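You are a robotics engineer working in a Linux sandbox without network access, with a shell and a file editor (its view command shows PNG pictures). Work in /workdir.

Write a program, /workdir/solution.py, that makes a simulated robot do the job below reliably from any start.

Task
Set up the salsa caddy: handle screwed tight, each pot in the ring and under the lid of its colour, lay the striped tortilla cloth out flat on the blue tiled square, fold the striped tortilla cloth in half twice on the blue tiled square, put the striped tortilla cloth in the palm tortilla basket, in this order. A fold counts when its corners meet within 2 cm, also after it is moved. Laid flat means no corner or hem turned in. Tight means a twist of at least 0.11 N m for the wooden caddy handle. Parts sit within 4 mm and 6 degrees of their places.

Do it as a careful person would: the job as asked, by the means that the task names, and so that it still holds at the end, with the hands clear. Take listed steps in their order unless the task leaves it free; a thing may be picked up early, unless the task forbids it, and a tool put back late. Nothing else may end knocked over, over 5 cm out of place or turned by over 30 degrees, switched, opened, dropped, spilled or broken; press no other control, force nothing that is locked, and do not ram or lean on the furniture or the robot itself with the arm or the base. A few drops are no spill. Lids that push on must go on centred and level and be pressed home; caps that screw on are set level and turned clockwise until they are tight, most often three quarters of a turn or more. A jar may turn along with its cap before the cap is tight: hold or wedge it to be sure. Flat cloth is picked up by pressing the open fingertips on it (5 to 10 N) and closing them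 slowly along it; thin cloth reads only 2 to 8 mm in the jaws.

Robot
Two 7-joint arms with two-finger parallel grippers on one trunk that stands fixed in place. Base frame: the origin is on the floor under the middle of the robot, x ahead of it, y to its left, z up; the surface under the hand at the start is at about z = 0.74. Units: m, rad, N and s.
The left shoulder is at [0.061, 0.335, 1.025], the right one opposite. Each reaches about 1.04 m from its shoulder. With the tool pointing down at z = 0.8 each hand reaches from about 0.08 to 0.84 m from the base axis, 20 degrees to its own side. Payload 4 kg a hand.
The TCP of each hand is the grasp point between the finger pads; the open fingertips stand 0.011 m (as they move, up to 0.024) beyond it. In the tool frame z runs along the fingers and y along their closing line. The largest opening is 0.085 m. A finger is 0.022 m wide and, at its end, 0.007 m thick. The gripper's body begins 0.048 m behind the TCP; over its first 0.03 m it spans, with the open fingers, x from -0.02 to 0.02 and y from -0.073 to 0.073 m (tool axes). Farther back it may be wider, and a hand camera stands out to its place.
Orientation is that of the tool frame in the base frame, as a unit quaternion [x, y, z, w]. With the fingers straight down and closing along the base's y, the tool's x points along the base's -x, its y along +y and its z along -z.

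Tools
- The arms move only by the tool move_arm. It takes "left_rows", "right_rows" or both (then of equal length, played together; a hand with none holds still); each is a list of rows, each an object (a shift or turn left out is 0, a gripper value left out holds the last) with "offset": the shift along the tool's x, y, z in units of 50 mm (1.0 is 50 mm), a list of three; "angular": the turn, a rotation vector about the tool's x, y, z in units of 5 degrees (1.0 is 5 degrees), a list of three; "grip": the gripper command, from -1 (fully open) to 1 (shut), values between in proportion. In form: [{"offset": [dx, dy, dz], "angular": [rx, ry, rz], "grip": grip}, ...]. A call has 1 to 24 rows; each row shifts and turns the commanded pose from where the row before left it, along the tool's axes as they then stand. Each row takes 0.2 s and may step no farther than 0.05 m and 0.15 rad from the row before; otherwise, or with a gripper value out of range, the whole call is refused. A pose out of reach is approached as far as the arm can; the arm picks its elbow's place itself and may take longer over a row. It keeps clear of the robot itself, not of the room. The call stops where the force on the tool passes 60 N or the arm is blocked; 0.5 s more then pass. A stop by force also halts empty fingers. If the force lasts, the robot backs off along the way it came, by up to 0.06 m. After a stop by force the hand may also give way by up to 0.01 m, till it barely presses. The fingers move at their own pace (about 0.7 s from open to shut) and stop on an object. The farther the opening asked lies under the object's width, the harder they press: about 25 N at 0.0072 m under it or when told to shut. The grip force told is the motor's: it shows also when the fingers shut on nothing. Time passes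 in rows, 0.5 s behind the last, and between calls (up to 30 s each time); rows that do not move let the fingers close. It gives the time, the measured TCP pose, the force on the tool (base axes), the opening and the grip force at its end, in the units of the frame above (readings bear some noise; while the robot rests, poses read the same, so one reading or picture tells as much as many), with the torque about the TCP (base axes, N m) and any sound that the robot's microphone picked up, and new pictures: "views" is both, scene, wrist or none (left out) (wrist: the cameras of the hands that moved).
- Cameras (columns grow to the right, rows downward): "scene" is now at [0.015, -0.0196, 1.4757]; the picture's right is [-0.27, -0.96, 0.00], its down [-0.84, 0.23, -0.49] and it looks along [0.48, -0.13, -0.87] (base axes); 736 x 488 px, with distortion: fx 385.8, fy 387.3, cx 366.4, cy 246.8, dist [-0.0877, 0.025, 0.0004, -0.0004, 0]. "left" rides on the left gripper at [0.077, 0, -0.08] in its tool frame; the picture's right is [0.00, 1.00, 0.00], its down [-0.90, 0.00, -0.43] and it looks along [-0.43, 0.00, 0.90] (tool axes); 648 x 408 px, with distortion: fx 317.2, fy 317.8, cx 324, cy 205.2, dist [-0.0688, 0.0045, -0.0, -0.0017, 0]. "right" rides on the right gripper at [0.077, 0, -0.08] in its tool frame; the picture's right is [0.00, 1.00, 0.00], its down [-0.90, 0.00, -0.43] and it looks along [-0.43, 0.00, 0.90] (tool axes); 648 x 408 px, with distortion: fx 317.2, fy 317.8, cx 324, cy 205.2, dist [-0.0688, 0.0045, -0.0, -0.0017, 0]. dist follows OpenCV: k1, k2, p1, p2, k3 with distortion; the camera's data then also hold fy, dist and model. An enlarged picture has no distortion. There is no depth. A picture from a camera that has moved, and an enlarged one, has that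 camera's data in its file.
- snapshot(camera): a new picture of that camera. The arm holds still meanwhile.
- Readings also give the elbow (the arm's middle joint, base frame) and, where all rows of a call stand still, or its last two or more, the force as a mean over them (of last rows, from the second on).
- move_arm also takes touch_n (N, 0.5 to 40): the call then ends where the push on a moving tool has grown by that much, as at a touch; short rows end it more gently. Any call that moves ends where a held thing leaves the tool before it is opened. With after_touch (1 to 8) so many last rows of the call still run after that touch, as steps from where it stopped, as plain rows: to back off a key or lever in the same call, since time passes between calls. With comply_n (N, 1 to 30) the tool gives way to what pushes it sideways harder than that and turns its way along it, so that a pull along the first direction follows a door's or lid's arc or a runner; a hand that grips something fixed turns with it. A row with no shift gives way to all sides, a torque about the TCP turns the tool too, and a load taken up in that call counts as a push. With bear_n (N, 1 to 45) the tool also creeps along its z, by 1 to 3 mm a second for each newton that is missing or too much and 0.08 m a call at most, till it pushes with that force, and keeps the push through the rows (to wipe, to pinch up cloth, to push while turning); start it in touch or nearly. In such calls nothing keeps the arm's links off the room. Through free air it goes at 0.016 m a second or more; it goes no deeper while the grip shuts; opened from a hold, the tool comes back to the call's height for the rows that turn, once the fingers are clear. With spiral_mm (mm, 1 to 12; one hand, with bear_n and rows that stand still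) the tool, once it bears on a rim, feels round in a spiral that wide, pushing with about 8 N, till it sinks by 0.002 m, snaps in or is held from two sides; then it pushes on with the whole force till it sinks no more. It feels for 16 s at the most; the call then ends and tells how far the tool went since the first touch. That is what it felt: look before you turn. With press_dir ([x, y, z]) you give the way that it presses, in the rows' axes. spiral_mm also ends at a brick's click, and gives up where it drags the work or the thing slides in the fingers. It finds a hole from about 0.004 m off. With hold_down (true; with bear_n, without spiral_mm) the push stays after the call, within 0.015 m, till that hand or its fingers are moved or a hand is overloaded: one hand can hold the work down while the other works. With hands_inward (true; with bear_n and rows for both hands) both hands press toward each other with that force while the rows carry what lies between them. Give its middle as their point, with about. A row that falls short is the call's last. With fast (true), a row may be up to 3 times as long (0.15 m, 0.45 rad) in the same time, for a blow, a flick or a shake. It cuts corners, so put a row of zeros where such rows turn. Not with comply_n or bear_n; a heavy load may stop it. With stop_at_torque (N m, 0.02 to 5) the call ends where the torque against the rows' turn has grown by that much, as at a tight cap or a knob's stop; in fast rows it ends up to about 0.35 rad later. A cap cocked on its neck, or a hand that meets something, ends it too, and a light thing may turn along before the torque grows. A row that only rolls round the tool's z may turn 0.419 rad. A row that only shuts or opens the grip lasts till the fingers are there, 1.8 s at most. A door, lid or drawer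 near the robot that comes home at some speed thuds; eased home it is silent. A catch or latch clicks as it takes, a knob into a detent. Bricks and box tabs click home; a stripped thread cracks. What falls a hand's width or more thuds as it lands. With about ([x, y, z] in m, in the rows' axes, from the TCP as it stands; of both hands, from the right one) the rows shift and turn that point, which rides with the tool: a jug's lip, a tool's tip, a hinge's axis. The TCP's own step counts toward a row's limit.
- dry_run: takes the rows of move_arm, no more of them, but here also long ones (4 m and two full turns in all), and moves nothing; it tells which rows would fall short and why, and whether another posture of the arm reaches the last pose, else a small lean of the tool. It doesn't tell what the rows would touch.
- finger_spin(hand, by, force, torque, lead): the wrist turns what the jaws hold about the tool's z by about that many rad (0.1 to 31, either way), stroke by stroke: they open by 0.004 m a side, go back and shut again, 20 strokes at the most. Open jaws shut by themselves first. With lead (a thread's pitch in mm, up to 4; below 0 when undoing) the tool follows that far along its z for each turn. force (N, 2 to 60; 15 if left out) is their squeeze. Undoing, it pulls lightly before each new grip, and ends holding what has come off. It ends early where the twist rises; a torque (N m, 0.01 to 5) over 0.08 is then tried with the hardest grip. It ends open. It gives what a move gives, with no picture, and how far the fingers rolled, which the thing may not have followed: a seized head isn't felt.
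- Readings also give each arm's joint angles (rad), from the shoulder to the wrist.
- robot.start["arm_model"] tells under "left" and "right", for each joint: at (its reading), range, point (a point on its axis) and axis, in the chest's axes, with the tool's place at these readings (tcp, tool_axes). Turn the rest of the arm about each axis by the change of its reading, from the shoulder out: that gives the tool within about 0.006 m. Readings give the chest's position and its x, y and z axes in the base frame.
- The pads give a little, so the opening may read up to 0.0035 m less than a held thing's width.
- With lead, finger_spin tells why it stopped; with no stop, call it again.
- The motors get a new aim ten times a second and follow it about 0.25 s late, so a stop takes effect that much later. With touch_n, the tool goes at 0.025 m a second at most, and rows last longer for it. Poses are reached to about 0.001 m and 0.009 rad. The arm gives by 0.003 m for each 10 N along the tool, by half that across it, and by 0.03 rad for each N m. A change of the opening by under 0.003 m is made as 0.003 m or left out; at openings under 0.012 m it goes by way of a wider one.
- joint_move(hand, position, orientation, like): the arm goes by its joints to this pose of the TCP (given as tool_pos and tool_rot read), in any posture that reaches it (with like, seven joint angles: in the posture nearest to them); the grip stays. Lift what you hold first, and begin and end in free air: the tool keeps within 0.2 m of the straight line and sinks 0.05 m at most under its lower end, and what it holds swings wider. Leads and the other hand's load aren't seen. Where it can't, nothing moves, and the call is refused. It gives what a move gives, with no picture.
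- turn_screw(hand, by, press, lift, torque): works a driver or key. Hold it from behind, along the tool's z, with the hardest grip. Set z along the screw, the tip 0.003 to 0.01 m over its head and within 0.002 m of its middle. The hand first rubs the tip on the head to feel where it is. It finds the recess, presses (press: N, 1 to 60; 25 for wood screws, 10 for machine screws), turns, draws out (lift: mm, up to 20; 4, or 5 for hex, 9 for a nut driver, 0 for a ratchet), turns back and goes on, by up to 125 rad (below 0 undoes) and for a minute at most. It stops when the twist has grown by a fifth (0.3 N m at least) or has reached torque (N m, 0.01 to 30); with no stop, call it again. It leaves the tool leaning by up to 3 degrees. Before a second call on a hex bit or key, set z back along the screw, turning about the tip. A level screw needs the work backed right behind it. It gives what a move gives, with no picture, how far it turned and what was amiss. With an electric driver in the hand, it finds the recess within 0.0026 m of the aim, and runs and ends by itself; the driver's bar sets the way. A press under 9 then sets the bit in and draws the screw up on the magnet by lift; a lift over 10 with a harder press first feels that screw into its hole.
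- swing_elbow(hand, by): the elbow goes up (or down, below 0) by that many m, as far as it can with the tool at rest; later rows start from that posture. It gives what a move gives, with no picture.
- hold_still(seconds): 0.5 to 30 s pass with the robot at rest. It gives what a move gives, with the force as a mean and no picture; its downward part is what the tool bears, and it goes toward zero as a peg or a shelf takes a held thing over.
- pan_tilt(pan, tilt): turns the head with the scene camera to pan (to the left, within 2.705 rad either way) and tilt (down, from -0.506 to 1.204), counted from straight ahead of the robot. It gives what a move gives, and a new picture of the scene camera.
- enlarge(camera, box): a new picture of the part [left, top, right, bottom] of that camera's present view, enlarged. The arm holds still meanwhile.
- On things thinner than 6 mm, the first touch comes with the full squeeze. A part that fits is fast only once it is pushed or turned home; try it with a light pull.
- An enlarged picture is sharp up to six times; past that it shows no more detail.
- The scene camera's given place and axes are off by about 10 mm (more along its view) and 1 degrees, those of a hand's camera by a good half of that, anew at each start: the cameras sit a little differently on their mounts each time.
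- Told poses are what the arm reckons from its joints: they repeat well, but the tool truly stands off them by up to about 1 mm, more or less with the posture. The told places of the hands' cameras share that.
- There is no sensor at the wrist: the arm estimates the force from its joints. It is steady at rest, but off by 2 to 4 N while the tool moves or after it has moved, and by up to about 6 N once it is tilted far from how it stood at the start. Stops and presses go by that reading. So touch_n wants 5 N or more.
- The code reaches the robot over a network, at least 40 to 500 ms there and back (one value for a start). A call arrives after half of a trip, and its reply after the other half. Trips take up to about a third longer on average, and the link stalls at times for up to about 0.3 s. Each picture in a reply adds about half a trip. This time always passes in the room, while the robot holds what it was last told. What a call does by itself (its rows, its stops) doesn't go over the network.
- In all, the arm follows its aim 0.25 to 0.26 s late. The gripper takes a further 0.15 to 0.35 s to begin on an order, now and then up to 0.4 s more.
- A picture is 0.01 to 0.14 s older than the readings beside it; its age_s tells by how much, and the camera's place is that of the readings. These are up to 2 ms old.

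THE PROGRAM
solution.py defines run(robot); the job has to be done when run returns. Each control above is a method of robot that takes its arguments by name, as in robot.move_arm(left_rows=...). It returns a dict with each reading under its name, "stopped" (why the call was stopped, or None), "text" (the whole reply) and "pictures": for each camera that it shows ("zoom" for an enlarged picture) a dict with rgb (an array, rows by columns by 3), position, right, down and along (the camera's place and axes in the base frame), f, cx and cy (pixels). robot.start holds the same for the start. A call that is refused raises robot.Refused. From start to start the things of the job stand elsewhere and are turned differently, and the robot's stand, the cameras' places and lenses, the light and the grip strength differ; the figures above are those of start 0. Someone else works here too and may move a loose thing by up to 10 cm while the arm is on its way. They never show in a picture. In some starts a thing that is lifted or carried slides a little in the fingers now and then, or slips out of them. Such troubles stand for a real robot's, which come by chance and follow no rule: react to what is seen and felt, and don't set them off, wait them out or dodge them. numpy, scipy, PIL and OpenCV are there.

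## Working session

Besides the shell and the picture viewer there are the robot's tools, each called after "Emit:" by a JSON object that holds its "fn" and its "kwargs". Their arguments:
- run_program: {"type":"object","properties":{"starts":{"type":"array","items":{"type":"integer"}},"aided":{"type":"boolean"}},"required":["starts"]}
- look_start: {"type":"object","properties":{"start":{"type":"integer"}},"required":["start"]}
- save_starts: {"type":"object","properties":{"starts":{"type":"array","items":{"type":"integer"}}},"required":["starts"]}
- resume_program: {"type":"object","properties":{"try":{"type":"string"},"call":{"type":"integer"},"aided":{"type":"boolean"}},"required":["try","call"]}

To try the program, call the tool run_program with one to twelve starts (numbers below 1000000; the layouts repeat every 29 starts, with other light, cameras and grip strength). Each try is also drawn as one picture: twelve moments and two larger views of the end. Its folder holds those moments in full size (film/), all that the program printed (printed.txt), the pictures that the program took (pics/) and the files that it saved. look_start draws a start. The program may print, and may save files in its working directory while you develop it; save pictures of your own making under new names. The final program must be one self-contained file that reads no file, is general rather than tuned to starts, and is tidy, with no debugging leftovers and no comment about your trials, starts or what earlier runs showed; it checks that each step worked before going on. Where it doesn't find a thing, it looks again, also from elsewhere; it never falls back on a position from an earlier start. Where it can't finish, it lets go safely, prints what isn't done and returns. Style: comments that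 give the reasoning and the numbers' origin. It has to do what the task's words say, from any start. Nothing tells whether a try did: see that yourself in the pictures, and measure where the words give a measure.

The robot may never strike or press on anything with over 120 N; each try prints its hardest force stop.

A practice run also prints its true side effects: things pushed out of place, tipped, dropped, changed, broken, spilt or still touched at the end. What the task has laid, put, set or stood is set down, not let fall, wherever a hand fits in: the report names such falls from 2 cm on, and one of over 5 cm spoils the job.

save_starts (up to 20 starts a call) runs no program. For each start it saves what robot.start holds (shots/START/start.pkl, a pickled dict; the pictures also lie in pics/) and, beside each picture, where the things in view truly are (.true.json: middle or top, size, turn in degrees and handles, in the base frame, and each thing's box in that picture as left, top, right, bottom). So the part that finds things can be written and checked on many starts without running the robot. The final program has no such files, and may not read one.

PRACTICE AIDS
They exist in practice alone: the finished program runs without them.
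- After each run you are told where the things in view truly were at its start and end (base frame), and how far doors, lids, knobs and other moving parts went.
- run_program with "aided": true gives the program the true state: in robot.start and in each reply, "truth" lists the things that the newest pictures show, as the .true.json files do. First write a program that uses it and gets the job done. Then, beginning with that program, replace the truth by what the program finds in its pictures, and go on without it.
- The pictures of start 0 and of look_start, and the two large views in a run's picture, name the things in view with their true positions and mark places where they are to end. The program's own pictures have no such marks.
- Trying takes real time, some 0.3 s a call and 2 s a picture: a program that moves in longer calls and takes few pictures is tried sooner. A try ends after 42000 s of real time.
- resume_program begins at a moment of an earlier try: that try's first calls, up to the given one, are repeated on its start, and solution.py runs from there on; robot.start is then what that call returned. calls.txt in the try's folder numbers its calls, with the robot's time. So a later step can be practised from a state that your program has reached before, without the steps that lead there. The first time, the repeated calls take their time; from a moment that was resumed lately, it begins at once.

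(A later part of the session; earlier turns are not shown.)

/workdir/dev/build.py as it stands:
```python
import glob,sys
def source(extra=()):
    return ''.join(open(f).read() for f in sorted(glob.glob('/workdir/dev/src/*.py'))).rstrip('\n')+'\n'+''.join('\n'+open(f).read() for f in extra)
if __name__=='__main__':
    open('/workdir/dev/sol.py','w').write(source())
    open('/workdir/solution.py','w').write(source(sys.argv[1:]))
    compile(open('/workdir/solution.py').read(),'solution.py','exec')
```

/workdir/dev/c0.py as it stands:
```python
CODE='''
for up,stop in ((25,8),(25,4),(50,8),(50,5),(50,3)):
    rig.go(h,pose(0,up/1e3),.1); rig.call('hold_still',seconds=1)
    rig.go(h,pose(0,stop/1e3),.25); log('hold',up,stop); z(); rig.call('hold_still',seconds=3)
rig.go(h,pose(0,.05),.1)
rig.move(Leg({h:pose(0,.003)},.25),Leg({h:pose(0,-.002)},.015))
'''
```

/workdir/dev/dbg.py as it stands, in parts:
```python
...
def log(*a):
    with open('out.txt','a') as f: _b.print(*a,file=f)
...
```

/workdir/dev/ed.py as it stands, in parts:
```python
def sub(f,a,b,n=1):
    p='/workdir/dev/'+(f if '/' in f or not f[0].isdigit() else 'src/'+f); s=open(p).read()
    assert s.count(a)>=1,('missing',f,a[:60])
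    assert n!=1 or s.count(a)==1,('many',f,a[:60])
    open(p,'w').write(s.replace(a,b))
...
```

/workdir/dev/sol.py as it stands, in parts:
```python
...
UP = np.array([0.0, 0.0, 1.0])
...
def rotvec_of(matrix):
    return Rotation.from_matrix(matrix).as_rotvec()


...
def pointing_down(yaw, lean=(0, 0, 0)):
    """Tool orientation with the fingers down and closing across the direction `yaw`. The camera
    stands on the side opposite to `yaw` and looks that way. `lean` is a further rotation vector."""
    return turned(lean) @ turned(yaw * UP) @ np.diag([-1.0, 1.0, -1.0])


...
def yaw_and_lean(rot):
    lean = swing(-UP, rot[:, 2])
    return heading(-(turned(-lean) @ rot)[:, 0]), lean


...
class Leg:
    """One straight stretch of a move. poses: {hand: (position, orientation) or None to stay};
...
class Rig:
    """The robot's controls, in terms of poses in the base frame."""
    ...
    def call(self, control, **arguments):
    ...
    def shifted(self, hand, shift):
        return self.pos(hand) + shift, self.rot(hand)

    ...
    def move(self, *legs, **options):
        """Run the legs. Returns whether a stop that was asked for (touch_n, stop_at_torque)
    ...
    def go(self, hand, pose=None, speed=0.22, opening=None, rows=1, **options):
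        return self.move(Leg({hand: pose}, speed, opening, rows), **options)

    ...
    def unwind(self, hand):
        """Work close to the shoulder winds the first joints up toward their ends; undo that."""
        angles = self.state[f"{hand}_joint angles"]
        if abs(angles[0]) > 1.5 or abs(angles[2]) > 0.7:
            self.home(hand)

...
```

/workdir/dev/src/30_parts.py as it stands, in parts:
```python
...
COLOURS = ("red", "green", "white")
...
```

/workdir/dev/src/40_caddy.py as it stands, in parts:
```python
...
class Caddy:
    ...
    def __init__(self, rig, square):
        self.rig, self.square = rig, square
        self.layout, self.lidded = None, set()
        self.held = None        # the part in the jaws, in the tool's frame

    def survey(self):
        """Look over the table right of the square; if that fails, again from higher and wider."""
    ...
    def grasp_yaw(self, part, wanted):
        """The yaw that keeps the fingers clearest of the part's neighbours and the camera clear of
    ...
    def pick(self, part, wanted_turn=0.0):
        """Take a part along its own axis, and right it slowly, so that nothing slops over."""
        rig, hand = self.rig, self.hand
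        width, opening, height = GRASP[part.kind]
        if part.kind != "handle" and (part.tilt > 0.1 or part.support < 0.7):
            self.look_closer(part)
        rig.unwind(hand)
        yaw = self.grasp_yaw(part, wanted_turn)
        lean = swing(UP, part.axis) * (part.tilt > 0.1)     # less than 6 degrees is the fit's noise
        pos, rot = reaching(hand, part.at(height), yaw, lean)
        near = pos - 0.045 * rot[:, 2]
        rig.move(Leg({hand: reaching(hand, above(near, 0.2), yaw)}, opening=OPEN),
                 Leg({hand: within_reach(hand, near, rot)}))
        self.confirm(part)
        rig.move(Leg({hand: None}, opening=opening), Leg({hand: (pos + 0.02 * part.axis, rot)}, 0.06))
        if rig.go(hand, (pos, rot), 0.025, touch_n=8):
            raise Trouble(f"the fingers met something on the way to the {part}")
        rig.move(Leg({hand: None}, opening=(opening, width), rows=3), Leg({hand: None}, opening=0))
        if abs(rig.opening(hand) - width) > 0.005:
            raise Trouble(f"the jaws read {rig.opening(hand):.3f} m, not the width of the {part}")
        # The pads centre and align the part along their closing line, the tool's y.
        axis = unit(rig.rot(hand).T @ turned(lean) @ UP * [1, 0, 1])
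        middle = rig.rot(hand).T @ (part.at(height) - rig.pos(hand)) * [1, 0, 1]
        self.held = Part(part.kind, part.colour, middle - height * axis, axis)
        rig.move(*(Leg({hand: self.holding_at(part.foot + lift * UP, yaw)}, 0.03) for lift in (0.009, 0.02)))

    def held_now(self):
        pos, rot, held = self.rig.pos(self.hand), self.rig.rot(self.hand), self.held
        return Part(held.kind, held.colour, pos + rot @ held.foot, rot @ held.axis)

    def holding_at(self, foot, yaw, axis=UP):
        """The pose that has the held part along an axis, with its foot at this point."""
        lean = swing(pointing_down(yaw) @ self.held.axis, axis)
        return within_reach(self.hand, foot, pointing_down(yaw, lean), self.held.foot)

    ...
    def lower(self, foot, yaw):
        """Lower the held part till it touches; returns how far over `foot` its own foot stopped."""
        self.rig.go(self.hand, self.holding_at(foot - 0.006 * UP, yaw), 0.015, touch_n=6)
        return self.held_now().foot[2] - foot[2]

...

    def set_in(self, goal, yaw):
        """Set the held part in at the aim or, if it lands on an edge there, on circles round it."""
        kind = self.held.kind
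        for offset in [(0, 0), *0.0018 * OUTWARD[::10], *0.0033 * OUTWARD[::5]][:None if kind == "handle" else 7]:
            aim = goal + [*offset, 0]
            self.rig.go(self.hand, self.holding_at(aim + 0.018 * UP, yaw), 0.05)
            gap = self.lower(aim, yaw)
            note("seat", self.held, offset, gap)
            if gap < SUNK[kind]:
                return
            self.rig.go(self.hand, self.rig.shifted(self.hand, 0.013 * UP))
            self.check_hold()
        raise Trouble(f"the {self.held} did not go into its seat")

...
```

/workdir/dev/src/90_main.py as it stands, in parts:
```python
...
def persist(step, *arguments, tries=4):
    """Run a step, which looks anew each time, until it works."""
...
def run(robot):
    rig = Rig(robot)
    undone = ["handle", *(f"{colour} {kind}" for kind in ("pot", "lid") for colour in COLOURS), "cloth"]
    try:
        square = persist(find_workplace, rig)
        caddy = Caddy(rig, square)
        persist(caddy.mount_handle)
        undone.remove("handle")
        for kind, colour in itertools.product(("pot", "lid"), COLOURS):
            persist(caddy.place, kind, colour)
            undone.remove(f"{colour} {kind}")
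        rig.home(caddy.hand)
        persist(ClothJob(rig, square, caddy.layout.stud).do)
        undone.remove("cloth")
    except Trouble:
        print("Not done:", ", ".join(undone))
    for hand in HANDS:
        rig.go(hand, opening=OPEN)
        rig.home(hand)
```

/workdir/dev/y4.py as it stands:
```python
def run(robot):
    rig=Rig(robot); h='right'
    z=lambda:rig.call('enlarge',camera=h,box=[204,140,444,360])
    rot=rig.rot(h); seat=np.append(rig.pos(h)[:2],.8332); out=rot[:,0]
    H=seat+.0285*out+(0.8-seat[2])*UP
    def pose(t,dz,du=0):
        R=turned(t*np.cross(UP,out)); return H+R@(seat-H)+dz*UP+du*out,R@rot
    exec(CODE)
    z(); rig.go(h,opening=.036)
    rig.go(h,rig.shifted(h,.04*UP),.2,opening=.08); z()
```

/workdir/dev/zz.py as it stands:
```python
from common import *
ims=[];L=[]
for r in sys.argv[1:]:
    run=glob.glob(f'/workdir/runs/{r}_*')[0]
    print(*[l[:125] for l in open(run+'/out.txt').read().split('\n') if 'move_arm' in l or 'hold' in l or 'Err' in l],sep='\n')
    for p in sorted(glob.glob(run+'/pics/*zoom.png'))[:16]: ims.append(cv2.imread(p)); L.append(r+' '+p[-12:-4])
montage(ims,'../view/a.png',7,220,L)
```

View /workdir/view/a.png

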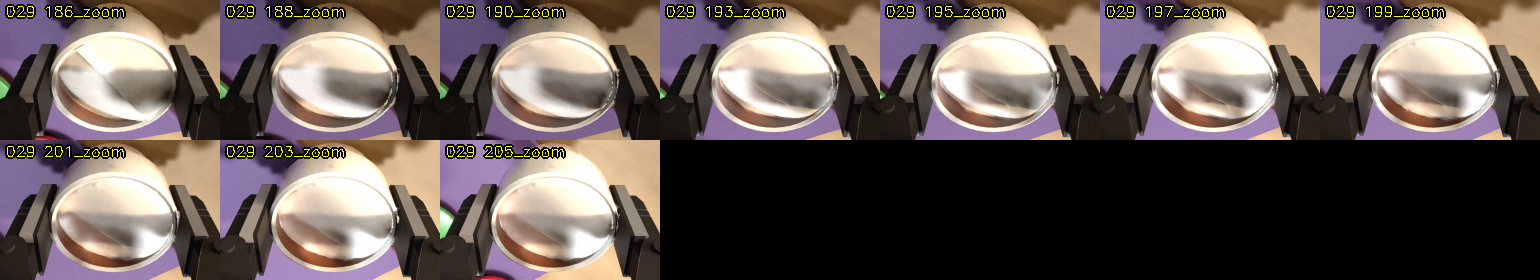

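```bash
cd /workdir/dev; awk '$2>438 && $2<452' ../runs/028_start85/calls.txt; head -3 ../runs/036_start85/calls.txt; tail -12 ../runs/036_start85/calls.txt | head -4
cat > y7.py <<'E'
def run(robot):
    rig=Rig(robot); h='right'
    z=lambda:rig.call('enlarge',camera=h,box=[224,190,424,360])
    rig.go(h,rig.shifted(h,.012*UP),.02); z()
    rot=rig.rot(h); yaw,lean=yaw_and_lean(rot)
    w=rotvec_of(rot.T@pointing_down(yaw))/np.radians(5)
    log('hold lean',np.linalg.norm(w)*5)
    rig.call('move_arm',right_rows=[{'angular':(w*k).tolist()} for k in SHARES],fast=True); z()
    rig.go(h,rig.shifted(h,.03*UP),.03); z()
E
echo "SHARES=[1,0]" > c0.py; python3 build.py dbg.py c0.py y7.py
```

```text
151 439.8 s move_arm
152 441.6 s move_arm
153 444.9 s move_arm
154 445.4 s snapshot
155 451.3 s move_arm
1 7.9 s joint_move
2 15.7 s joint_move
3 17.3 s pan_tilt
152 441.6 s move_arm
153 444.9 s move_arm
154 446.9 s hold_still
155 449.1 s move_arm
```

Emit:
{"fn": "resume_program", "kwargs": {"try": "028_start85", "call": 153, "aided": true}}

```text
start 85: the program ran to its end; ended at 454 s after 6 calls; force stops 0; side effects: caddy white is still touched; picture: runs/046_start85/film.png
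truly, at the start (base frame, m): stone caddy base middle [0.68, -0.072, 0.756], turned 96.0 degrees; red salsa pot middle [0.515, -0.111, 0.769], turned -90.0 degrees; red pot lid middle [0.42, -0.361, 0.763], turned -171.0 degrees; green salsa pot middle [0.515, -0.189, 0.769], turned -90.0 degrees; green pot lid middle [0.435, -0.267, 0.763], turned -90.0 degrees; white cream pot middle [0.566, -0.276, 0.766], turned 142.0 degrees; white pot lid middle [0.424, -0.057, 0.759], turned -80.0 degrees; wooden caddy handle middle [0.505, -0.345, 0.81], turned -90.0 degrees; striped tortilla cloth middle [0.807, 0.51, 0.759], its own corners [[0.893, 0.436, 0.745], [0.862, 0.518, 0.741], [0.799, 0.525, 0.777], [0.853, 0.456, 0.788]], 20% lying open; blue tiled square top [0.565, 0.13, 0.74], turned 90.0 degrees; tortilla basket top [0.497, 0.453, 0.745], turned -94.0 degrees; purple prep board middle [0.475, -0.225, 0.744], turned -90.0 degrees; palm tortilla basket middle [0.497, 0.453, 0.76], turned -94.0 degrees; caddy leaflet middle [0.929, -0.037, 0.873], turned -94.0 degrees
truly, at the end (base frame, m): stone caddy base middle [0.681, -0.117, 0.756], turned 96.0 degrees; red salsa pot middle [0.618, -0.123, 0.779], turned -40.0 degrees; red pot lid middle [0.42, -0.361, 0.763], turned -171.0 degrees; green salsa pot middle [0.718, -0.169, 0.779], turned -93.0 degrees; green pot lid middle [0.435, -0.267, 0.763], turned -90.0 degrees; white cream pot middle [0.572, -0.276, 0.806], turned 143.0 degrees; white pot lid middle [0.424, -0.057, 0.759], turned -80.0 degrees; wooden caddy handle middle [0.681, -0.117, 0.82], turned -60.0 degrees; striped tortilla cloth middle [0.807, 0.51, 0.759], its own corners [[0.893, 0.436, 0.745], [0.862, 0.518, 0.741], [0.799, 0.525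, 0.777], [0.853, 0.456, 0.788]], 20% lying open; blue tiled square top [0.565, 0.13, 0.74], turned 90.0 degrees; tortilla basket top [0.497, 0.453, 0.745], turned -94.0 degrees; purple prep board middle [0.475, -0.225, 0.744], turned -90.0 degrees; palm tortilla basket middle [0.497, 0.453, 0.76], turned -94.0 degrees; caddy leaflet middle [0.929, -0.037, 0.873], turned -94.0 degrees
```

```bash
cd /workdir/dev; python3 zz.py 046
```

```text
  #1 move_arm t=447.5 real=8  r[4] p=[0.5722, -0.2759, 0.7955] F=[-0.7, -0.6, -1.4] Mz=-0.06 o=0.0569 g=20.2 q7=0.717 e=[0.41
hold lean 18.452189921330756
  #3 move_arm t=449.9 real=31 {'fast': True} r[2] p=[0.5724, -0.2764, 0.7957] F=[0.3, -1.6, -1.1] Mz=-0.27 o=0.0569 g=19.7 q7
  #5 move_arm t=452.9 real=46  r[6] p=[0.5718, -0.2762, 0.826] F=[-0.5, 1.5, -1.3] Mz=-0.26 o=0.0569 g=19.6 q7=0.546 e=[0.344
```

View /workdir/view/a.png

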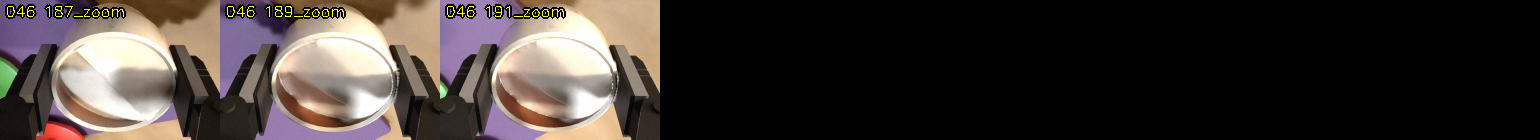

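```bash
cd /workdir/dev; cat > c0.py <<'E'
CODE='''
rig.go(h,rig.shifted(h,-.0215*UP),.12)
'''
E
python3 build.py dbg.py c0.py y4.py; sed -n 240,243p ../runs/045_start85/calls.txt
```

```text
240 654.0 s snapshot
241 655.5 s move_arm
242 658.2 s move_arm
243 659.9 s move_arm
```

Emit:
{"fn": "resume_program", "kwargs": {"try": "045_start85", "call": 241}}

```text
start 85: the program ran to its end; ended at 662 s after 5 calls; force stops 0; side effects: spilled 4 ml or g; something was spilt; picture: runs/047_start85/film.png
truly, at the start (base frame, m): stone caddy base middle [0.68, -0.072, 0.756], turned 96.0 degrees; red salsa pot middle [0.515, -0.111, 0.769], turned -90.0 degrees; red pot lid middle [0.42, -0.361, 0.763], turned -171.0 degrees; green salsa pot middle [0.515, -0.189, 0.769], turned -90.0 degrees; green pot lid middle [0.435, -0.267, 0.763], turned -90.0 degrees; white cream pot middle [0.566, -0.276, 0.766], turned 142.0 degrees; white pot lid middle [0.424, -0.057, 0.759], turned -80.0 degrees; wooden caddy handle middle [0.505, -0.345, 0.81], turned -90.0 degrees; striped tortilla cloth middle [0.807, 0.51, 0.759], its own corners [[0.893, 0.436, 0.745], [0.862, 0.518, 0.741], [0.799, 0.525, 0.777], [0.853, 0.456, 0.788]], 20% lying open; blue tiled square top [0.565, 0.13, 0.74], turned 90.0 degrees; tortilla basket top [0.497, 0.453, 0.745], turned -94.0 degrees; purple prep board middle [0.475, -0.225, 0.744], turned -90.0 degrees; palm tortilla basket middle [0.497, 0.453, 0.76], turned -94.0 degrees; caddy leaflet middle [0.929, -0.037, 0.873], turned -94.0 degrees
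truly, at the end (base frame, m): stone caddy base middle [0.681, -0.117, 0.756], turned 96.0 degrees; red salsa pot middle [0.618, -0.123, 0.779], turned -40.0 degrees; red pot lid middle [0.618, -0.124, 0.809], turned -118.0 degrees; green salsa pot middle [0.718, -0.169, 0.779], turned -93.0 degrees; green pot lid middle [0.717, -0.168, 0.809], turned -85.0 degrees; white cream pot middle [0.707, -0.058, 0.779], turned 157.0 degrees; white pot lid middle [0.711, -0.059, 0.813], turned -99.0 degrees; wooden caddy handle middle [0.681, -0.117, 0.82], turned -59.0 degrees; striped tortilla cloth middle [0.807, 0.51, 0.759], its own corners [[0.893, 0.436, 0.745], [0.862, 0.518, 0.741], [0.799, 0.525, 0.777], [0.853, 0.456, 0.788]], 20% lying open; blue tiled square top [0.565, 0.13, 0.74], turned 90.0 degrees; tortilla basket top [0.497, 0.453, 0.745], turned -94.0 degrees; caddy leaflet middle [0.929, -0.037, 0.873], turned -94.0 degrees; palm tortilla basket middle [0.497, 0.453, 0.76], turned -94.0 degrees; purple prep board middle [0.475, -0.225, 0.744], turned -90.0 degrees
```

```bash
cd /workdir/dev; python3 zz.py 047
```

```text
  #1 move_arm t=656.7 real=350  r[1] p=[0.7073, -0.0583, 0.8332] F=[-0.9, -0.3, 4.1] Mz=-0.23 o=0.0176 g=20.2 q7=0.668 e=[0.4
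  #3 move_arm t=659.1 real=481  r[1] p=[0.7074, -0.0583, 0.8315] F=[-0.6, 0.4, 1.9] Mz=-0.19 o=0.0367 g=0.1 q7=0.667 e=[0.432
  #4 move_arm t=661.1 real=634  r[2] p=[0.7076, -0.0583, 0.8715] F=[1.9, 0.3, 0.3] Mz=-0.18 o=0.0799 g=0.1 q7=0.679 e=[0.4269
```

View /workdir/view/a.png

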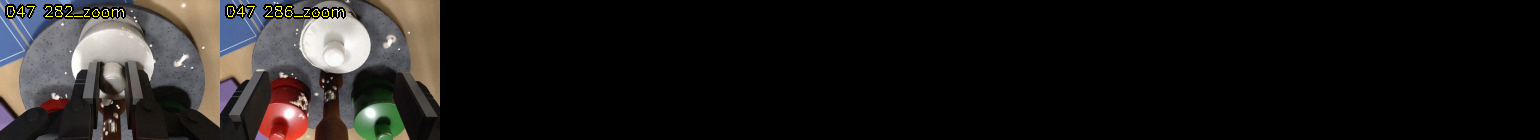

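```bash
cd /workdir/dev; cat > c0.py <<'E'
CODE='''
rig.go(h,rig.shifted(h,-.0135*UP),.012); z(); rig.go(h,opening=.036); rig.call('hold_still',seconds=2)
'''
E
python3 build.py dbg.py c0.py y4.py
```

```text
(no output)
```

Emit:
{"fn": "resume_program", "kwargs": {"try": "045_start85", "call": 241}}

```text
start 85: the program ran to its end; ended at 668 s after 8 calls; force stops 0; side effects: none; picture: runs/048_start85/film.png
truly, at the start (base frame, m): stone caddy base middle [0.68, -0.072, 0.756], turned 96.0 degrees; red salsa pot middle [0.515, -0.111, 0.769], turned -90.0 degrees; red pot lid middle [0.42, -0.361, 0.763], turned -171.0 degrees; green salsa pot middle [0.515, -0.189, 0.769], turned -90.0 degrees; green pot lid middle [0.435, -0.267, 0.763], turned -90.0 degrees; white cream pot middle [0.566, -0.276, 0.766], turned 142.0 degrees; white pot lid middle [0.424, -0.057, 0.759], turned -80.0 degrees; wooden caddy handle middle [0.505, -0.345, 0.81], turned -90.0 degrees; striped tortilla cloth middle [0.807, 0.51, 0.759], its own corners [[0.893, 0.436, 0.745], [0.862, 0.518, 0.741], [0.799, 0.525, 0.777], [0.853, 0.456, 0.788]], 20% lying open; blue tiled square top [0.565, 0.13, 0.74], turned 90.0 degrees; tortilla basket top [0.497, 0.453, 0.745], turned -94.0 degrees; purple prep board middle [0.475, -0.225, 0.744], turned -90.0 degrees; palm tortilla basket middle [0.497, 0.453, 0.76], turned -94.0 degrees; caddy leaflet middle [0.929, -0.037, 0.873], turned -94.0 degrees
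truly, at the end (base frame, m): stone caddy base middle [0.681, -0.117, 0.756], turned 96.0 degrees; red salsa pot middle [0.618, -0.123, 0.779], turned -40.0 degrees; red pot lid middle [0.618, -0.124, 0.809], turned -118.0 degrees; green salsa pot middle [0.718, -0.169, 0.779], turned -93.0 degrees; green pot lid middle [0.717, -0.168, 0.809], turned -85.0 degrees; white cream pot middle [0.707, -0.058, 0.779], turned 158.0 degrees; white pot lid middle [0.708, -0.057, 0.809], turned -91.0 degrees; wooden caddy handle middle [0.681, -0.117, 0.82], turned -59.0 degrees; striped tortilla cloth middle [0.807, 0.51, 0.759], its own corners [[0.893, 0.436, 0.745], [0.862, 0.518, 0.741], [0.799, 0.525, 0.777], [0.853, 0.456, 0.788]], 20% lying open; blue tiled square top [0.565, 0.13, 0.74], turned 90.0 degrees; tortilla basket top [0.497, 0.453, 0.745], turned -94.0 degrees; caddy leaflet middle [0.929, -0.037, 0.873], turned -94.0 degrees; palm tortilla basket middle [0.497, 0.453, 0.76], turned -94.0 degrees; purple prep board middle [0.475, -0.225, 0.744], turned -90.0 degrees
```

```bash
cd /workdir/dev; sed -i 's/,7,220,L/,4,330,L/' zz.py; python3 zz.py 048
```

```text
  #1 move_arm t=657.7 real=6  r[6] p=[0.7075, -0.058, 0.8395] F=[0.4, 0.4, -0.1] Mz=-0.31 o=0.0176 g=18.7 q7=0.67 e=[0.4312, 
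  #3 move_arm t=660.0 real=10  r[1] p=[0.7076, -0.058, 0.8397] F=[0.3, 0.3, 0.3] Mz=-0.31 o=0.0364 g=0.0 q7=0.67 e=[0.4311, -
  #4 hold_still t=663.1 real=12 {'seconds': 2}  
  #6 move_arm t=665.0 real=15  r[1] p=[0.7075, -0.058, 0.8397] F=[0.3, 0.4, 0.2] Mz=-0.31 o=0.0364 g=0.0 q7=0.67 e=[0.4311, -
  #7 move_arm t=667.1 real=16  r[2] p=[0.7077, -0.058, 0.8794] F=[0.9, -0.6, -1.2] Mz=-0.22 o=0.0799 g=0.1 q7=0.684 e=[0.427,
```

View /workdir/view/a.png

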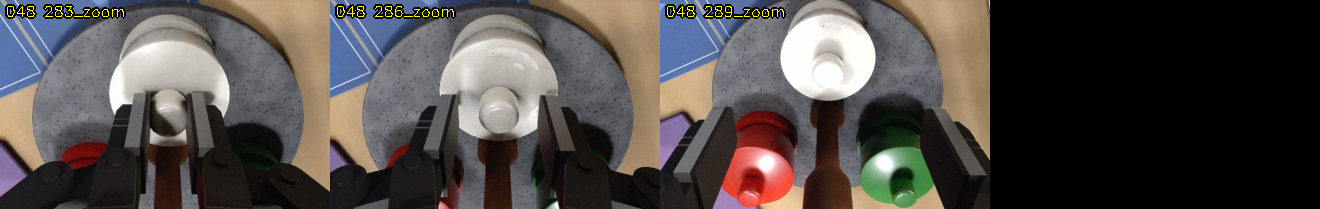

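```bash
cd /workdir/dev; python3 zz.py 030 031
```

```text
  #2 move_arm t=530.9 real=262  r[4] p=[0.6169, -0.1237, 0.8383] F=[0.1, 0.2, 1.0] Mz=-0.13 o=0.018 g=19.3 q7=2.522 e=[0.3781
  #4 move_arm t=533.3 real=275  r[1] p=[0.6172, -0.1236, 0.8389] F=[0.9, -0.2, 0.7] Mz=-0.12 o=0.0364 g=0.0 q7=2.524 e=[0.377
  #6 move_arm t=536.2 real=312  r[5] p=[0.6167, -0.124, 0.8791] F=[-0.1, -0.5, -1.9] Mz=-0.1 o=0.0799 g=0.1 q7=2.532 e=[0.366
  #8 hold_still t=546.1 real=336 {'seconds': 8}  
  #2 move_arm t=530.9 real=6  r[3] p=[0.6168, -0.1238, 0.8395] F=[-0.3, -0.6, -0.2] Mz=-0.32 o=0.018 g=19.3 q7=2.522 e=[0.377
  #3 move_arm t=536.7 real=14  r[24] p=[0.6167, -0.1236, 0.8373] F=[1.2, 0.4, -0.9] Mz=-0.31 o=0.018 g=19.5 q7=2.522 e=[0.378
  #4 move_arm t=542.5 real=22  r[24] p=[0.6167, -0.1239, 0.8352] F=[2.5, -0.3, -1.0] Mz=-0.25 o=0.018 g=18.7 q7=2.52 e=[0.378
  #5 move_arm t=544.1 real=24  r[3] p=[0.6166, -0.1238, 0.8352] F=[2.5, -0.4, -1.0] Mz=-0.25 o=0.018 g=18.6 q7=2.52 e=[0.3789
  #7 move_arm t=546.4 real=38  r[1] p=[0.6169, -0.124, 0.834] F=[2.4, 0.1, -0.8] Mz=-0.09 o=0.0364 g=0.1 q7=2.522 e=[0.38, -0
  #9 move_arm t=549.2 real=87  r[5] p=[0.6172, -0.1239, 0.8747] F=[0.6, 0.3, 0.3] Mz=-0.18 o=0.0799 g=0.1 q7=2.531 e=[0.3681,
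  #11 hold_still t=559.0 real=269 {'seconds': 8}  
```

View /workdir/view/a.png

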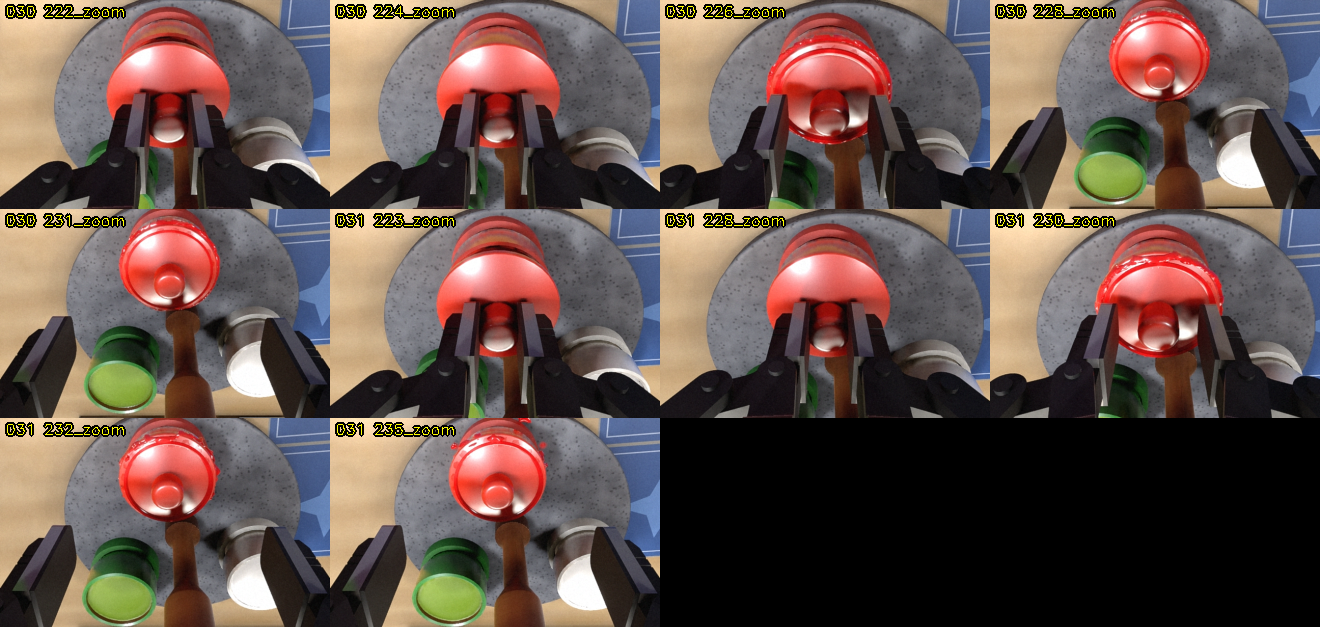

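```bash
cd /workdir/dev; cat > c0.py <<'E'
CODE='''
rig.go(h,rig.shifted(h,-.0115*UP),.012); rig.go(h,opening=.036); z()
for up in (.0065,.005,.004,.003):
    rig.go(h,pose(0,.001),.02); rig.move(Leg({h:None},opening=(.036,.016),rows=3),Leg({h:None},opening=0))
    rig.go(h,pose(0,.018),.03); z(); rig.call('hold_still',seconds=2); log('hold',up)
    rig.go(h,pose(0,.001+up),.015); rig.go(h,opening=.036); z()
'''
E
python3 build.py dbg.py c0.py y4.py
```

```text
(no output)
```

Emit:
{"fn": "resume_program", "kwargs": {"try": "045_start85", "call": 241}}

```text
start 85: the program ran to its end; ended at 720 s after 39 calls; force stops 0; side effects: caddy white lid is still touched; picture: runs/049_start85/film.png
truly, at the start (base frame, m): stone caddy base middle [0.68, -0.072, 0.756], turned 96.0 degrees; red salsa pot middle [0.515, -0.111, 0.769], turned -90.0 degrees; red pot lid middle [0.42, -0.361, 0.763], turned -171.0 degrees; green salsa pot middle [0.515, -0.189, 0.769], turned -90.0 degrees; green pot lid middle [0.435, -0.267, 0.763], turned -90.0 degrees; white cream pot middle [0.566, -0.276, 0.766], turned 142.0 degrees; white pot lid middle [0.424, -0.057, 0.759], turned -80.0 degrees; wooden caddy handle middle [0.505, -0.345, 0.81], turned -90.0 degrees; striped tortilla cloth middle [0.807, 0.51, 0.759], its own corners [[0.893, 0.436, 0.745], [0.862, 0.518, 0.741], [0.799, 0.525, 0.777], [0.853, 0.456, 0.788]], 20% lying open; blue tiled square top [0.565, 0.13, 0.74], turned 90.0 degrees; tortilla basket top [0.497, 0.453, 0.745], turned -94.0 degrees; purple prep board middle [0.475, -0.225, 0.744], turned -90.0 degrees; palm tortilla basket middle [0.497, 0.453, 0.76], turned -94.0 degrees; caddy leaflet middle [0.929, -0.037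, 0.873], turned -94.0 degrees
truly, at the end (base frame, m): stone caddy base middle [0.681, -0.117, 0.756], turned 96.0 degrees; red salsa pot middle [0.618, -0.123, 0.779], turned -40.0 degrees; red pot lid middle [0.618, -0.124, 0.809], turned -118.0 degrees; green salsa pot middle [0.718, -0.169, 0.779], turned -93.0 degrees; green pot lid middle [0.717, -0.168, 0.809], turned -85.0 degrees; white cream pot middle [0.707, -0.058, 0.779], turned 159.0 degrees; white pot lid middle [0.687, -0.05, 0.868], turned -94.0 degrees; wooden caddy handle middle [0.681, -0.117, 0.82], turned -59.0 degrees; striped tortilla cloth middle [0.807, 0.51, 0.759], its own corners [[0.893, 0.436, 0.745], [0.862, 0.518, 0.741], [0.799, 0.525, 0.777], [0.853, 0.456, 0.788]], 20% lying open; blue tiled square top [0.565, 0.13, 0.74], turned 90.0 degrees; tortilla basket top [0.497, 0.453, 0.745], turned -94.0 degrees; caddy leaflet middle [0.929, -0.037, 0.873], turned -94.0 degrees; palm tortilla basket middle [0.497, 0.453, 0.76], turned -94.0 degrees; purple prep board middle [0.475, -0.225, 0.744], turned -90.0 degrees
```

```bash
cd /workdir/dev; sed -i 's/,4,330,L/,6,250,L/' zz.py; python3 zz.py 049 | cut -c1-75
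```

```text
  #1 move_arm t=657.5 real=8  r[5] p=[0.7076, -0.0581, 0.841] F=[0.7, 1.7, 
  #2 move_arm t=659.1 real=41  r[1] p=[0.7076, -0.058, 0.8415] F=[0.7, 1.6,
  #4 move_arm t=661.2 real=44  r[2] p=[0.7069, -0.0581, 0.8343] F=[1.1, 1.0
  #5 move_arm t=664.5 real=85  r[4] p=[0.7074, -0.0574, 0.8357] F=[0.9, -0.
  #6 move_arm t=666.2 real=110  r[3] p=[0.7065, -0.0582, 0.8494] F=[0.4, 1.
  #8 hold_still t=669.9 real=116 {'seconds': 2}  
hold 0.0065
  #9 move_arm t=671.5 real=141  r[3] p=[0.7063, -0.0581, 0.8406] F=[0.1, 0.
  #10 move_arm t=673.1 real=183  r[1] p=[0.7064, -0.058, 0.8409] F=[0.2, 1.
  #12 move_arm t=675.5 real=202  r[2] p=[0.7073, -0.0575, 0.834] F=[1.2, 0.
  #13 move_arm t=678.0 real=206  r[4] p=[0.7073, -0.058, 0.8363] F=[0.6, -2
  #14 move_arm t=679.8 real=237  r[3] p=[0.7067, -0.0584, 0.8483] F=[0.4, -
  #16 hold_still t=683.5 real=256 {'seconds': 2}  
hold 0.005
  #17 move_arm t=685.5 real=260  r[4] p=[0.7069, -0.058, 0.8399] F=[0.4, -0
  #18 move_arm t=687.1 real=301  r[1] p=[0.7068, -0.058, 0.8398] F=[0.4, -0
  #20 move_arm t=689.2 real=432  r[2] p=[0.707, -0.0581, 0.8341] F=[0.7, -0
  #21 move_arm t=691.3 real=468  r[4] p=[0.707, -0.058, 0.8336] F=[0.6, -0.
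  #22 move_arm t=692.9 real=501  r[3] p=[0.7069, -0.058, 0.8516] F=[1.2, -0
  #24 hold_still t=696.8 real=518 {'seconds': 2}  
hold 0.004
  #25 move_arm t=698.8 real=521  r[5] p=[0.7069, -0.058, 0.8379] F=[1.8, 0.
  #26 move_arm t=700.4 real=523  r[1] p=[0.707, -0.0578, 0.8383] F=[1.9, 0.
  #28 move_arm t=702.6 real=528  r[2] p=[0.7071, -0.0581, 0.8343] F=[1.3, -
  #29 move_arm t=705.0 real=547  r[4] p=[0.7072, -0.0571, 0.8347] F=[0.2, -
  #30 move_arm t=706.8 real=551  r[3] p=[0.7065, -0.0586, 0.8504] F=[-0.6, 
  #32 hold_still t=710.5 real=558 {'seconds': 2}  
hold 0.003
  #33 move_arm t=712.5 real=561  r[5] p=[0.7066, -0.0583, 0.8365] F=[1.7, -
  #34 move_arm t=714.0 real=563  r[1] p=[0.7066, -0.0583, 0.8365] F=[1.6, -
  #37 move_arm t=716.7 real=568  r[1] p=[0.7066, -0.0583, 0.8365] F=[1.7, -
  #38 move_arm t=718.6 real=571  r[2] p=[0.7064, -0.0577, 0.8773] F=[-0.1, 
```

View /workdir/view/a.png

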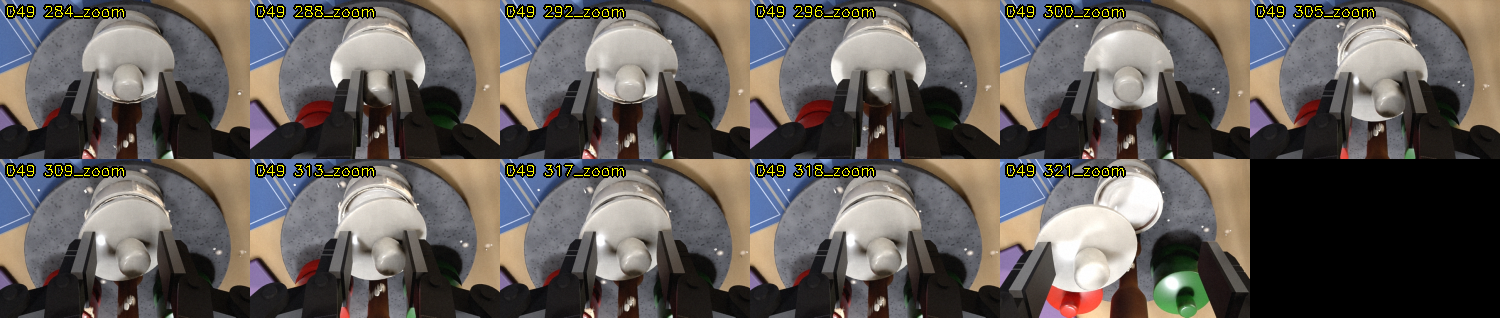

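```bash
cd /workdir/dev; cat ed.py; python3 - <<'E'
from ed import *
f='src/40_caddy.py'
sub(f,'''        self.held = None        # the part in the jaws, in the tool's frame
''','''        self.held = None        # the part in the jaws, in the tool's frame
        self.brimful = set()    # pots that leaned so far that their contents stand at the brim
''')
sub(f,'''        rig.unwind(hand)
        yaw = self.grasp_yaw(part, wanted_turn)
''','''        if part.kind == "pot" and part.tilt > 0.19:     # filled to 5 mm under a brim of 25 mm radius
            self.brimful.add(part.colour)
        rig.unwind(hand)
        yaw = self.grasp_yaw(part, wanted_turn)
''')
sub(f,'''    def set_in(self, goal, yaw):''','''    def cover_brimful(self, foot, yaw):
        """Like lower, for the lid of a brimful pot. Stiff cream squirts out under a lid that is
        pressed, so that one is only entered and left to settle. Thin salsa wells out round a plug
        that creeps in, so those are shut in one short stroke."""
        if self.held.colour == "white":
            self.rig.go(self.hand, self.holding_at(foot + 0.0045 * UP, yaw), 0.012)
            return 0.0
        self.rig.go(self.hand, self.holding_at(foot - 0.0045 * UP, yaw), 0.125)
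        return self.held_now().foot[2] - foot[2]

    def set_in(self, goal, yaw):''')
sub(f,'''        kind = self.held.kind
        for offset''','''        kind = self.held.kind
        put = self.cover_brimful if kind == "lid" and self.held.colour in self.brimful else self.lower
        for offset''')
sub(f,'gap = self.lower(aim, yaw)','gap = put(aim, yaw)')
sub('src/90_main.py','''        for kind, colour in itertools.product(("pot", "lid"), COLOURS):
''','''        # A pot that leans comes last, when the others are safely shut.
        layout = persist(caddy.survey)
        order = sorted(COLOURS, key=lambda colour: layout.loose.get(("pot", colour), layout.tops[colour]).tilt)
        for colour, kind in itertools.product(order, ("pot", "lid")):
''')
E
grep -n "green pot\|PRINT" ../runs/028_start82/out.txt | cut -c1-170 | head -30; cat y3.py; sed -n 90,175p src/30_parts.py
```

```text
def sub(f,a,b,n=1):
    p='/workdir/dev/'+(f if '/' in f or not f[0].isdigit() else 'src/'+f); s=open(p).read()
    assert s.count(a)>=1,('missing',f,a[:60])
    assert n!=1 or s.count(a)==1,('many',f,a[:60])
    open(p,'w').write(s.replace(a,b))
def between(f,a,b,new):
    p='/workdir/dev/'+(f if '/' in f or not f[0].isdigit() else 'src/'+f); s=open(p).read()
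    i=s.index(a); j=s.index(b,i+1) if b else len(s)
    open(p,'w').write(s[:i]+new+s[j:])
151:PRINT place: a pose was out of reach
171:NOTE closer green pot s0.60 t29/24 e[-8.8 -5.3 -6.4] green pot s0.66 t20/24 e[ -8.2   4.5 -10.6]
174:NOTE stands green pot s0.60 t20/24 e[ -8.2   4.5 -10.6] 0.4213 0.0011
180:PRINT place: the jaws read 0.064 m, not the width of the green pot
200:NOTE closer green pot s0.70 t29/26 e[-8.  -6.4 -5.8] green pot s0.68 t23/26 e[-7.3  5.7 -7.7]
205:NOTE stands green pot s0.70 t23/26 e[-7.3  5.7 -7.7] 0.4927 0.0033
211:PRINT place: the jaws read 0.064 m, not the width of the green pot
230:PRINT place: a pose was out of reach
231:PRINT Not done: green pot, white pot, red lid, green lid, white lid, cloth
def run(robot):
    rig=Rig(robot)
    try:
        square=persist(find_workplace,rig); keep('cal',(square.centre,square.yaw,rig.mounts,TRUTH)); log('NOTE square',(square.centre-TRUTH['blue tiled square']['top'][:2])*1e3,square.yaw)
        caddy=Caddy(rig,square)
        persist(caddy.mount_handle)
        for kind in ('pot','lid'):
            for colour in COLOURS: persist(caddy.place,kind,colour,tries=3)
    except Exception: log(_tb.format_exc())
    for n in ['stone caddy base',*NAME.values()]: log('END',n,TRUTH[n]['centre'],TRUTH[n]['tilt'],TRUTH[n]['foot_top_z'])
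    layers = [guess.layer(view) for view in views]
    scales = [np.linalg.norm(guess.foot - view.pos) / view.focal[0] for view in views]      # m a pixel

    def part_of(x):
        return Part(guess.kind, guess.colour, x[:3], unit([x[3], x[4], 1]))

    def misfit(x):
        points = part_of(x).points()
        return np.concatenate([np.sum((view.project(points[farthest]) - found) * OUTWARD, axis=1) * scale
                               for view, scale, (farthest, found, _) in zip(views, scales, edges)])

    def robust_misfit(x):
        capped = np.tanh(misfit(x) * 3 / reach) * reach / 3
        return np.concatenate([np.nan_to_num(weight) * capped, (x - start) * trust])

    start = x = np.concatenate([guess.foot, guess.axis[:2] / guess.axis[2]])
    for reach in reaches:
        edges = [edges_near(view, layer, part_of(x).points(), reach / scale)
                 for view, layer, scale in zip(views, layers, scales)]
        weight = np.concatenate([edge[2] for edge in edges])
        x = least_squares(robust_misfit, x, x_scale=[1, 1, 1, 30, 30], ftol=1e-3, method="lm").x
    part = part_of(x)
    part.support = np.nansum(weight * (np.abs(misfit(x)) < 0.001)) / max(np.isfinite(weight).sum(), 40)
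    return part


def sweep(views, chart, colour, heights):
    """For each height, the mean over the views of a colour's strength on the chart."""
    layers = [tint(view.rgb, colour) for view in views]
    for height in heights:
        drawn = [view.draw(chart, height, layer) for view, layer in zip(views, layers)]
        count = sum(seen.astype(np.float32) for _, seen in drawn)
        yield sum(layer * seen for layer, seen in drawn) / np.maximum(count, 1.5)


def find_rims(views, chart, colour):
    """Centres of the rims of one colour on a chart, the clearest first. A rim stands still from
    view to view, and so stays sharp in their mean, only in the plane of its own height."""
    reach = int(RIM / chart.cell) + 4
    radius = np.hypot(*np.mgrid[-reach:reach + 1, -reach:reach + 1]) * chart.cell
    inner, outer = np.abs(radius - RIM + 0.002) < 0.002, np.abs(radius - RIM - 0.0035) < 0.0025
    kernel = np.float32(inner / inner.sum() - outer / outer.sum())
    heights = np.arange(0.008, 0.07, 0.008)
    scores = [cv2.filter2D(np.minimum(mean, 0.6), -1, kernel) for mean in sweep(views, chart, colour, heights)]
    level, score = np.argmax(scores, axis=0), np.max(scores, axis=0)
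    rims = []
    while len(rims) < 4 and score.max() > 0.1:      # true rims score 0.14 to 0.55
        peak = np.unravel_index(np.argmax(score), score.shape)
        rims.append(above(chart.xy[peak], heights[level[peak]]))
        score[np.linalg.norm(chart.xy - chart.xy[peak], axis=-1) < 1.7 * RIM] = 0
    return rims


def fit_leaning(views, kind, colour, rim):
    """The pot or lid that has this rim. It may lean on the board's edge, so leaning guesses are
    tried too unless the level one fits well."""
    best = None
    for lean in [(0, 0), *0.3 * OUTWARD[::10]]:
        axis = unit([*lean, 1])
        part = fit_part(views, Part(kind, colour, rim - PROFILE[kind][0][1] * axis, axis))
        best = part if best is None or part.support > best.support else best
        if best.support > 0.8:
            break
    return best


def find_handle(views, chart):
    """The upright handle: the one place that is brown at every height, from every side."""
    score = np.mean(list(sweep(views, chart, "brown", (0.03, 0.06, 0.09, 0.12))), axis=0)
    score = cv2.GaussianBlur(score, (0, 0), 0.004 / chart.cell)
    return fit_part(views, Part("handle", "brown", above(chart.xy[np.unravel_index(np.argmax(score), score.shape)], BOARD)),
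                    (0.012, 0.007, 0.004, 0.003, 0.002), (0.01, 0.01, 0.01, 1, 1))


def askew(part):
    """Whether a clearly seen pot or lid on the base misses the task's 4 mm and 6 degrees."""
    return part.support > 0.85 and (abs(part.foot[2] - TABLE - SEAT[part.kind]) > 0.004 or part.tilt > np.radians(6))


def evened(rings, colour):
    """The rings' places, with that of one colour reckoned from the other two."""
    first, second = (ring for other, ring in rings.items() if other != colour)
    normal = np.cross(unit(second - first), UP)
    return {**rings, colour: (first + second) / 2 + 1.5 * RING_CIRCLE * normal * np.sign(normal @ (rings[colour] - first))}
```

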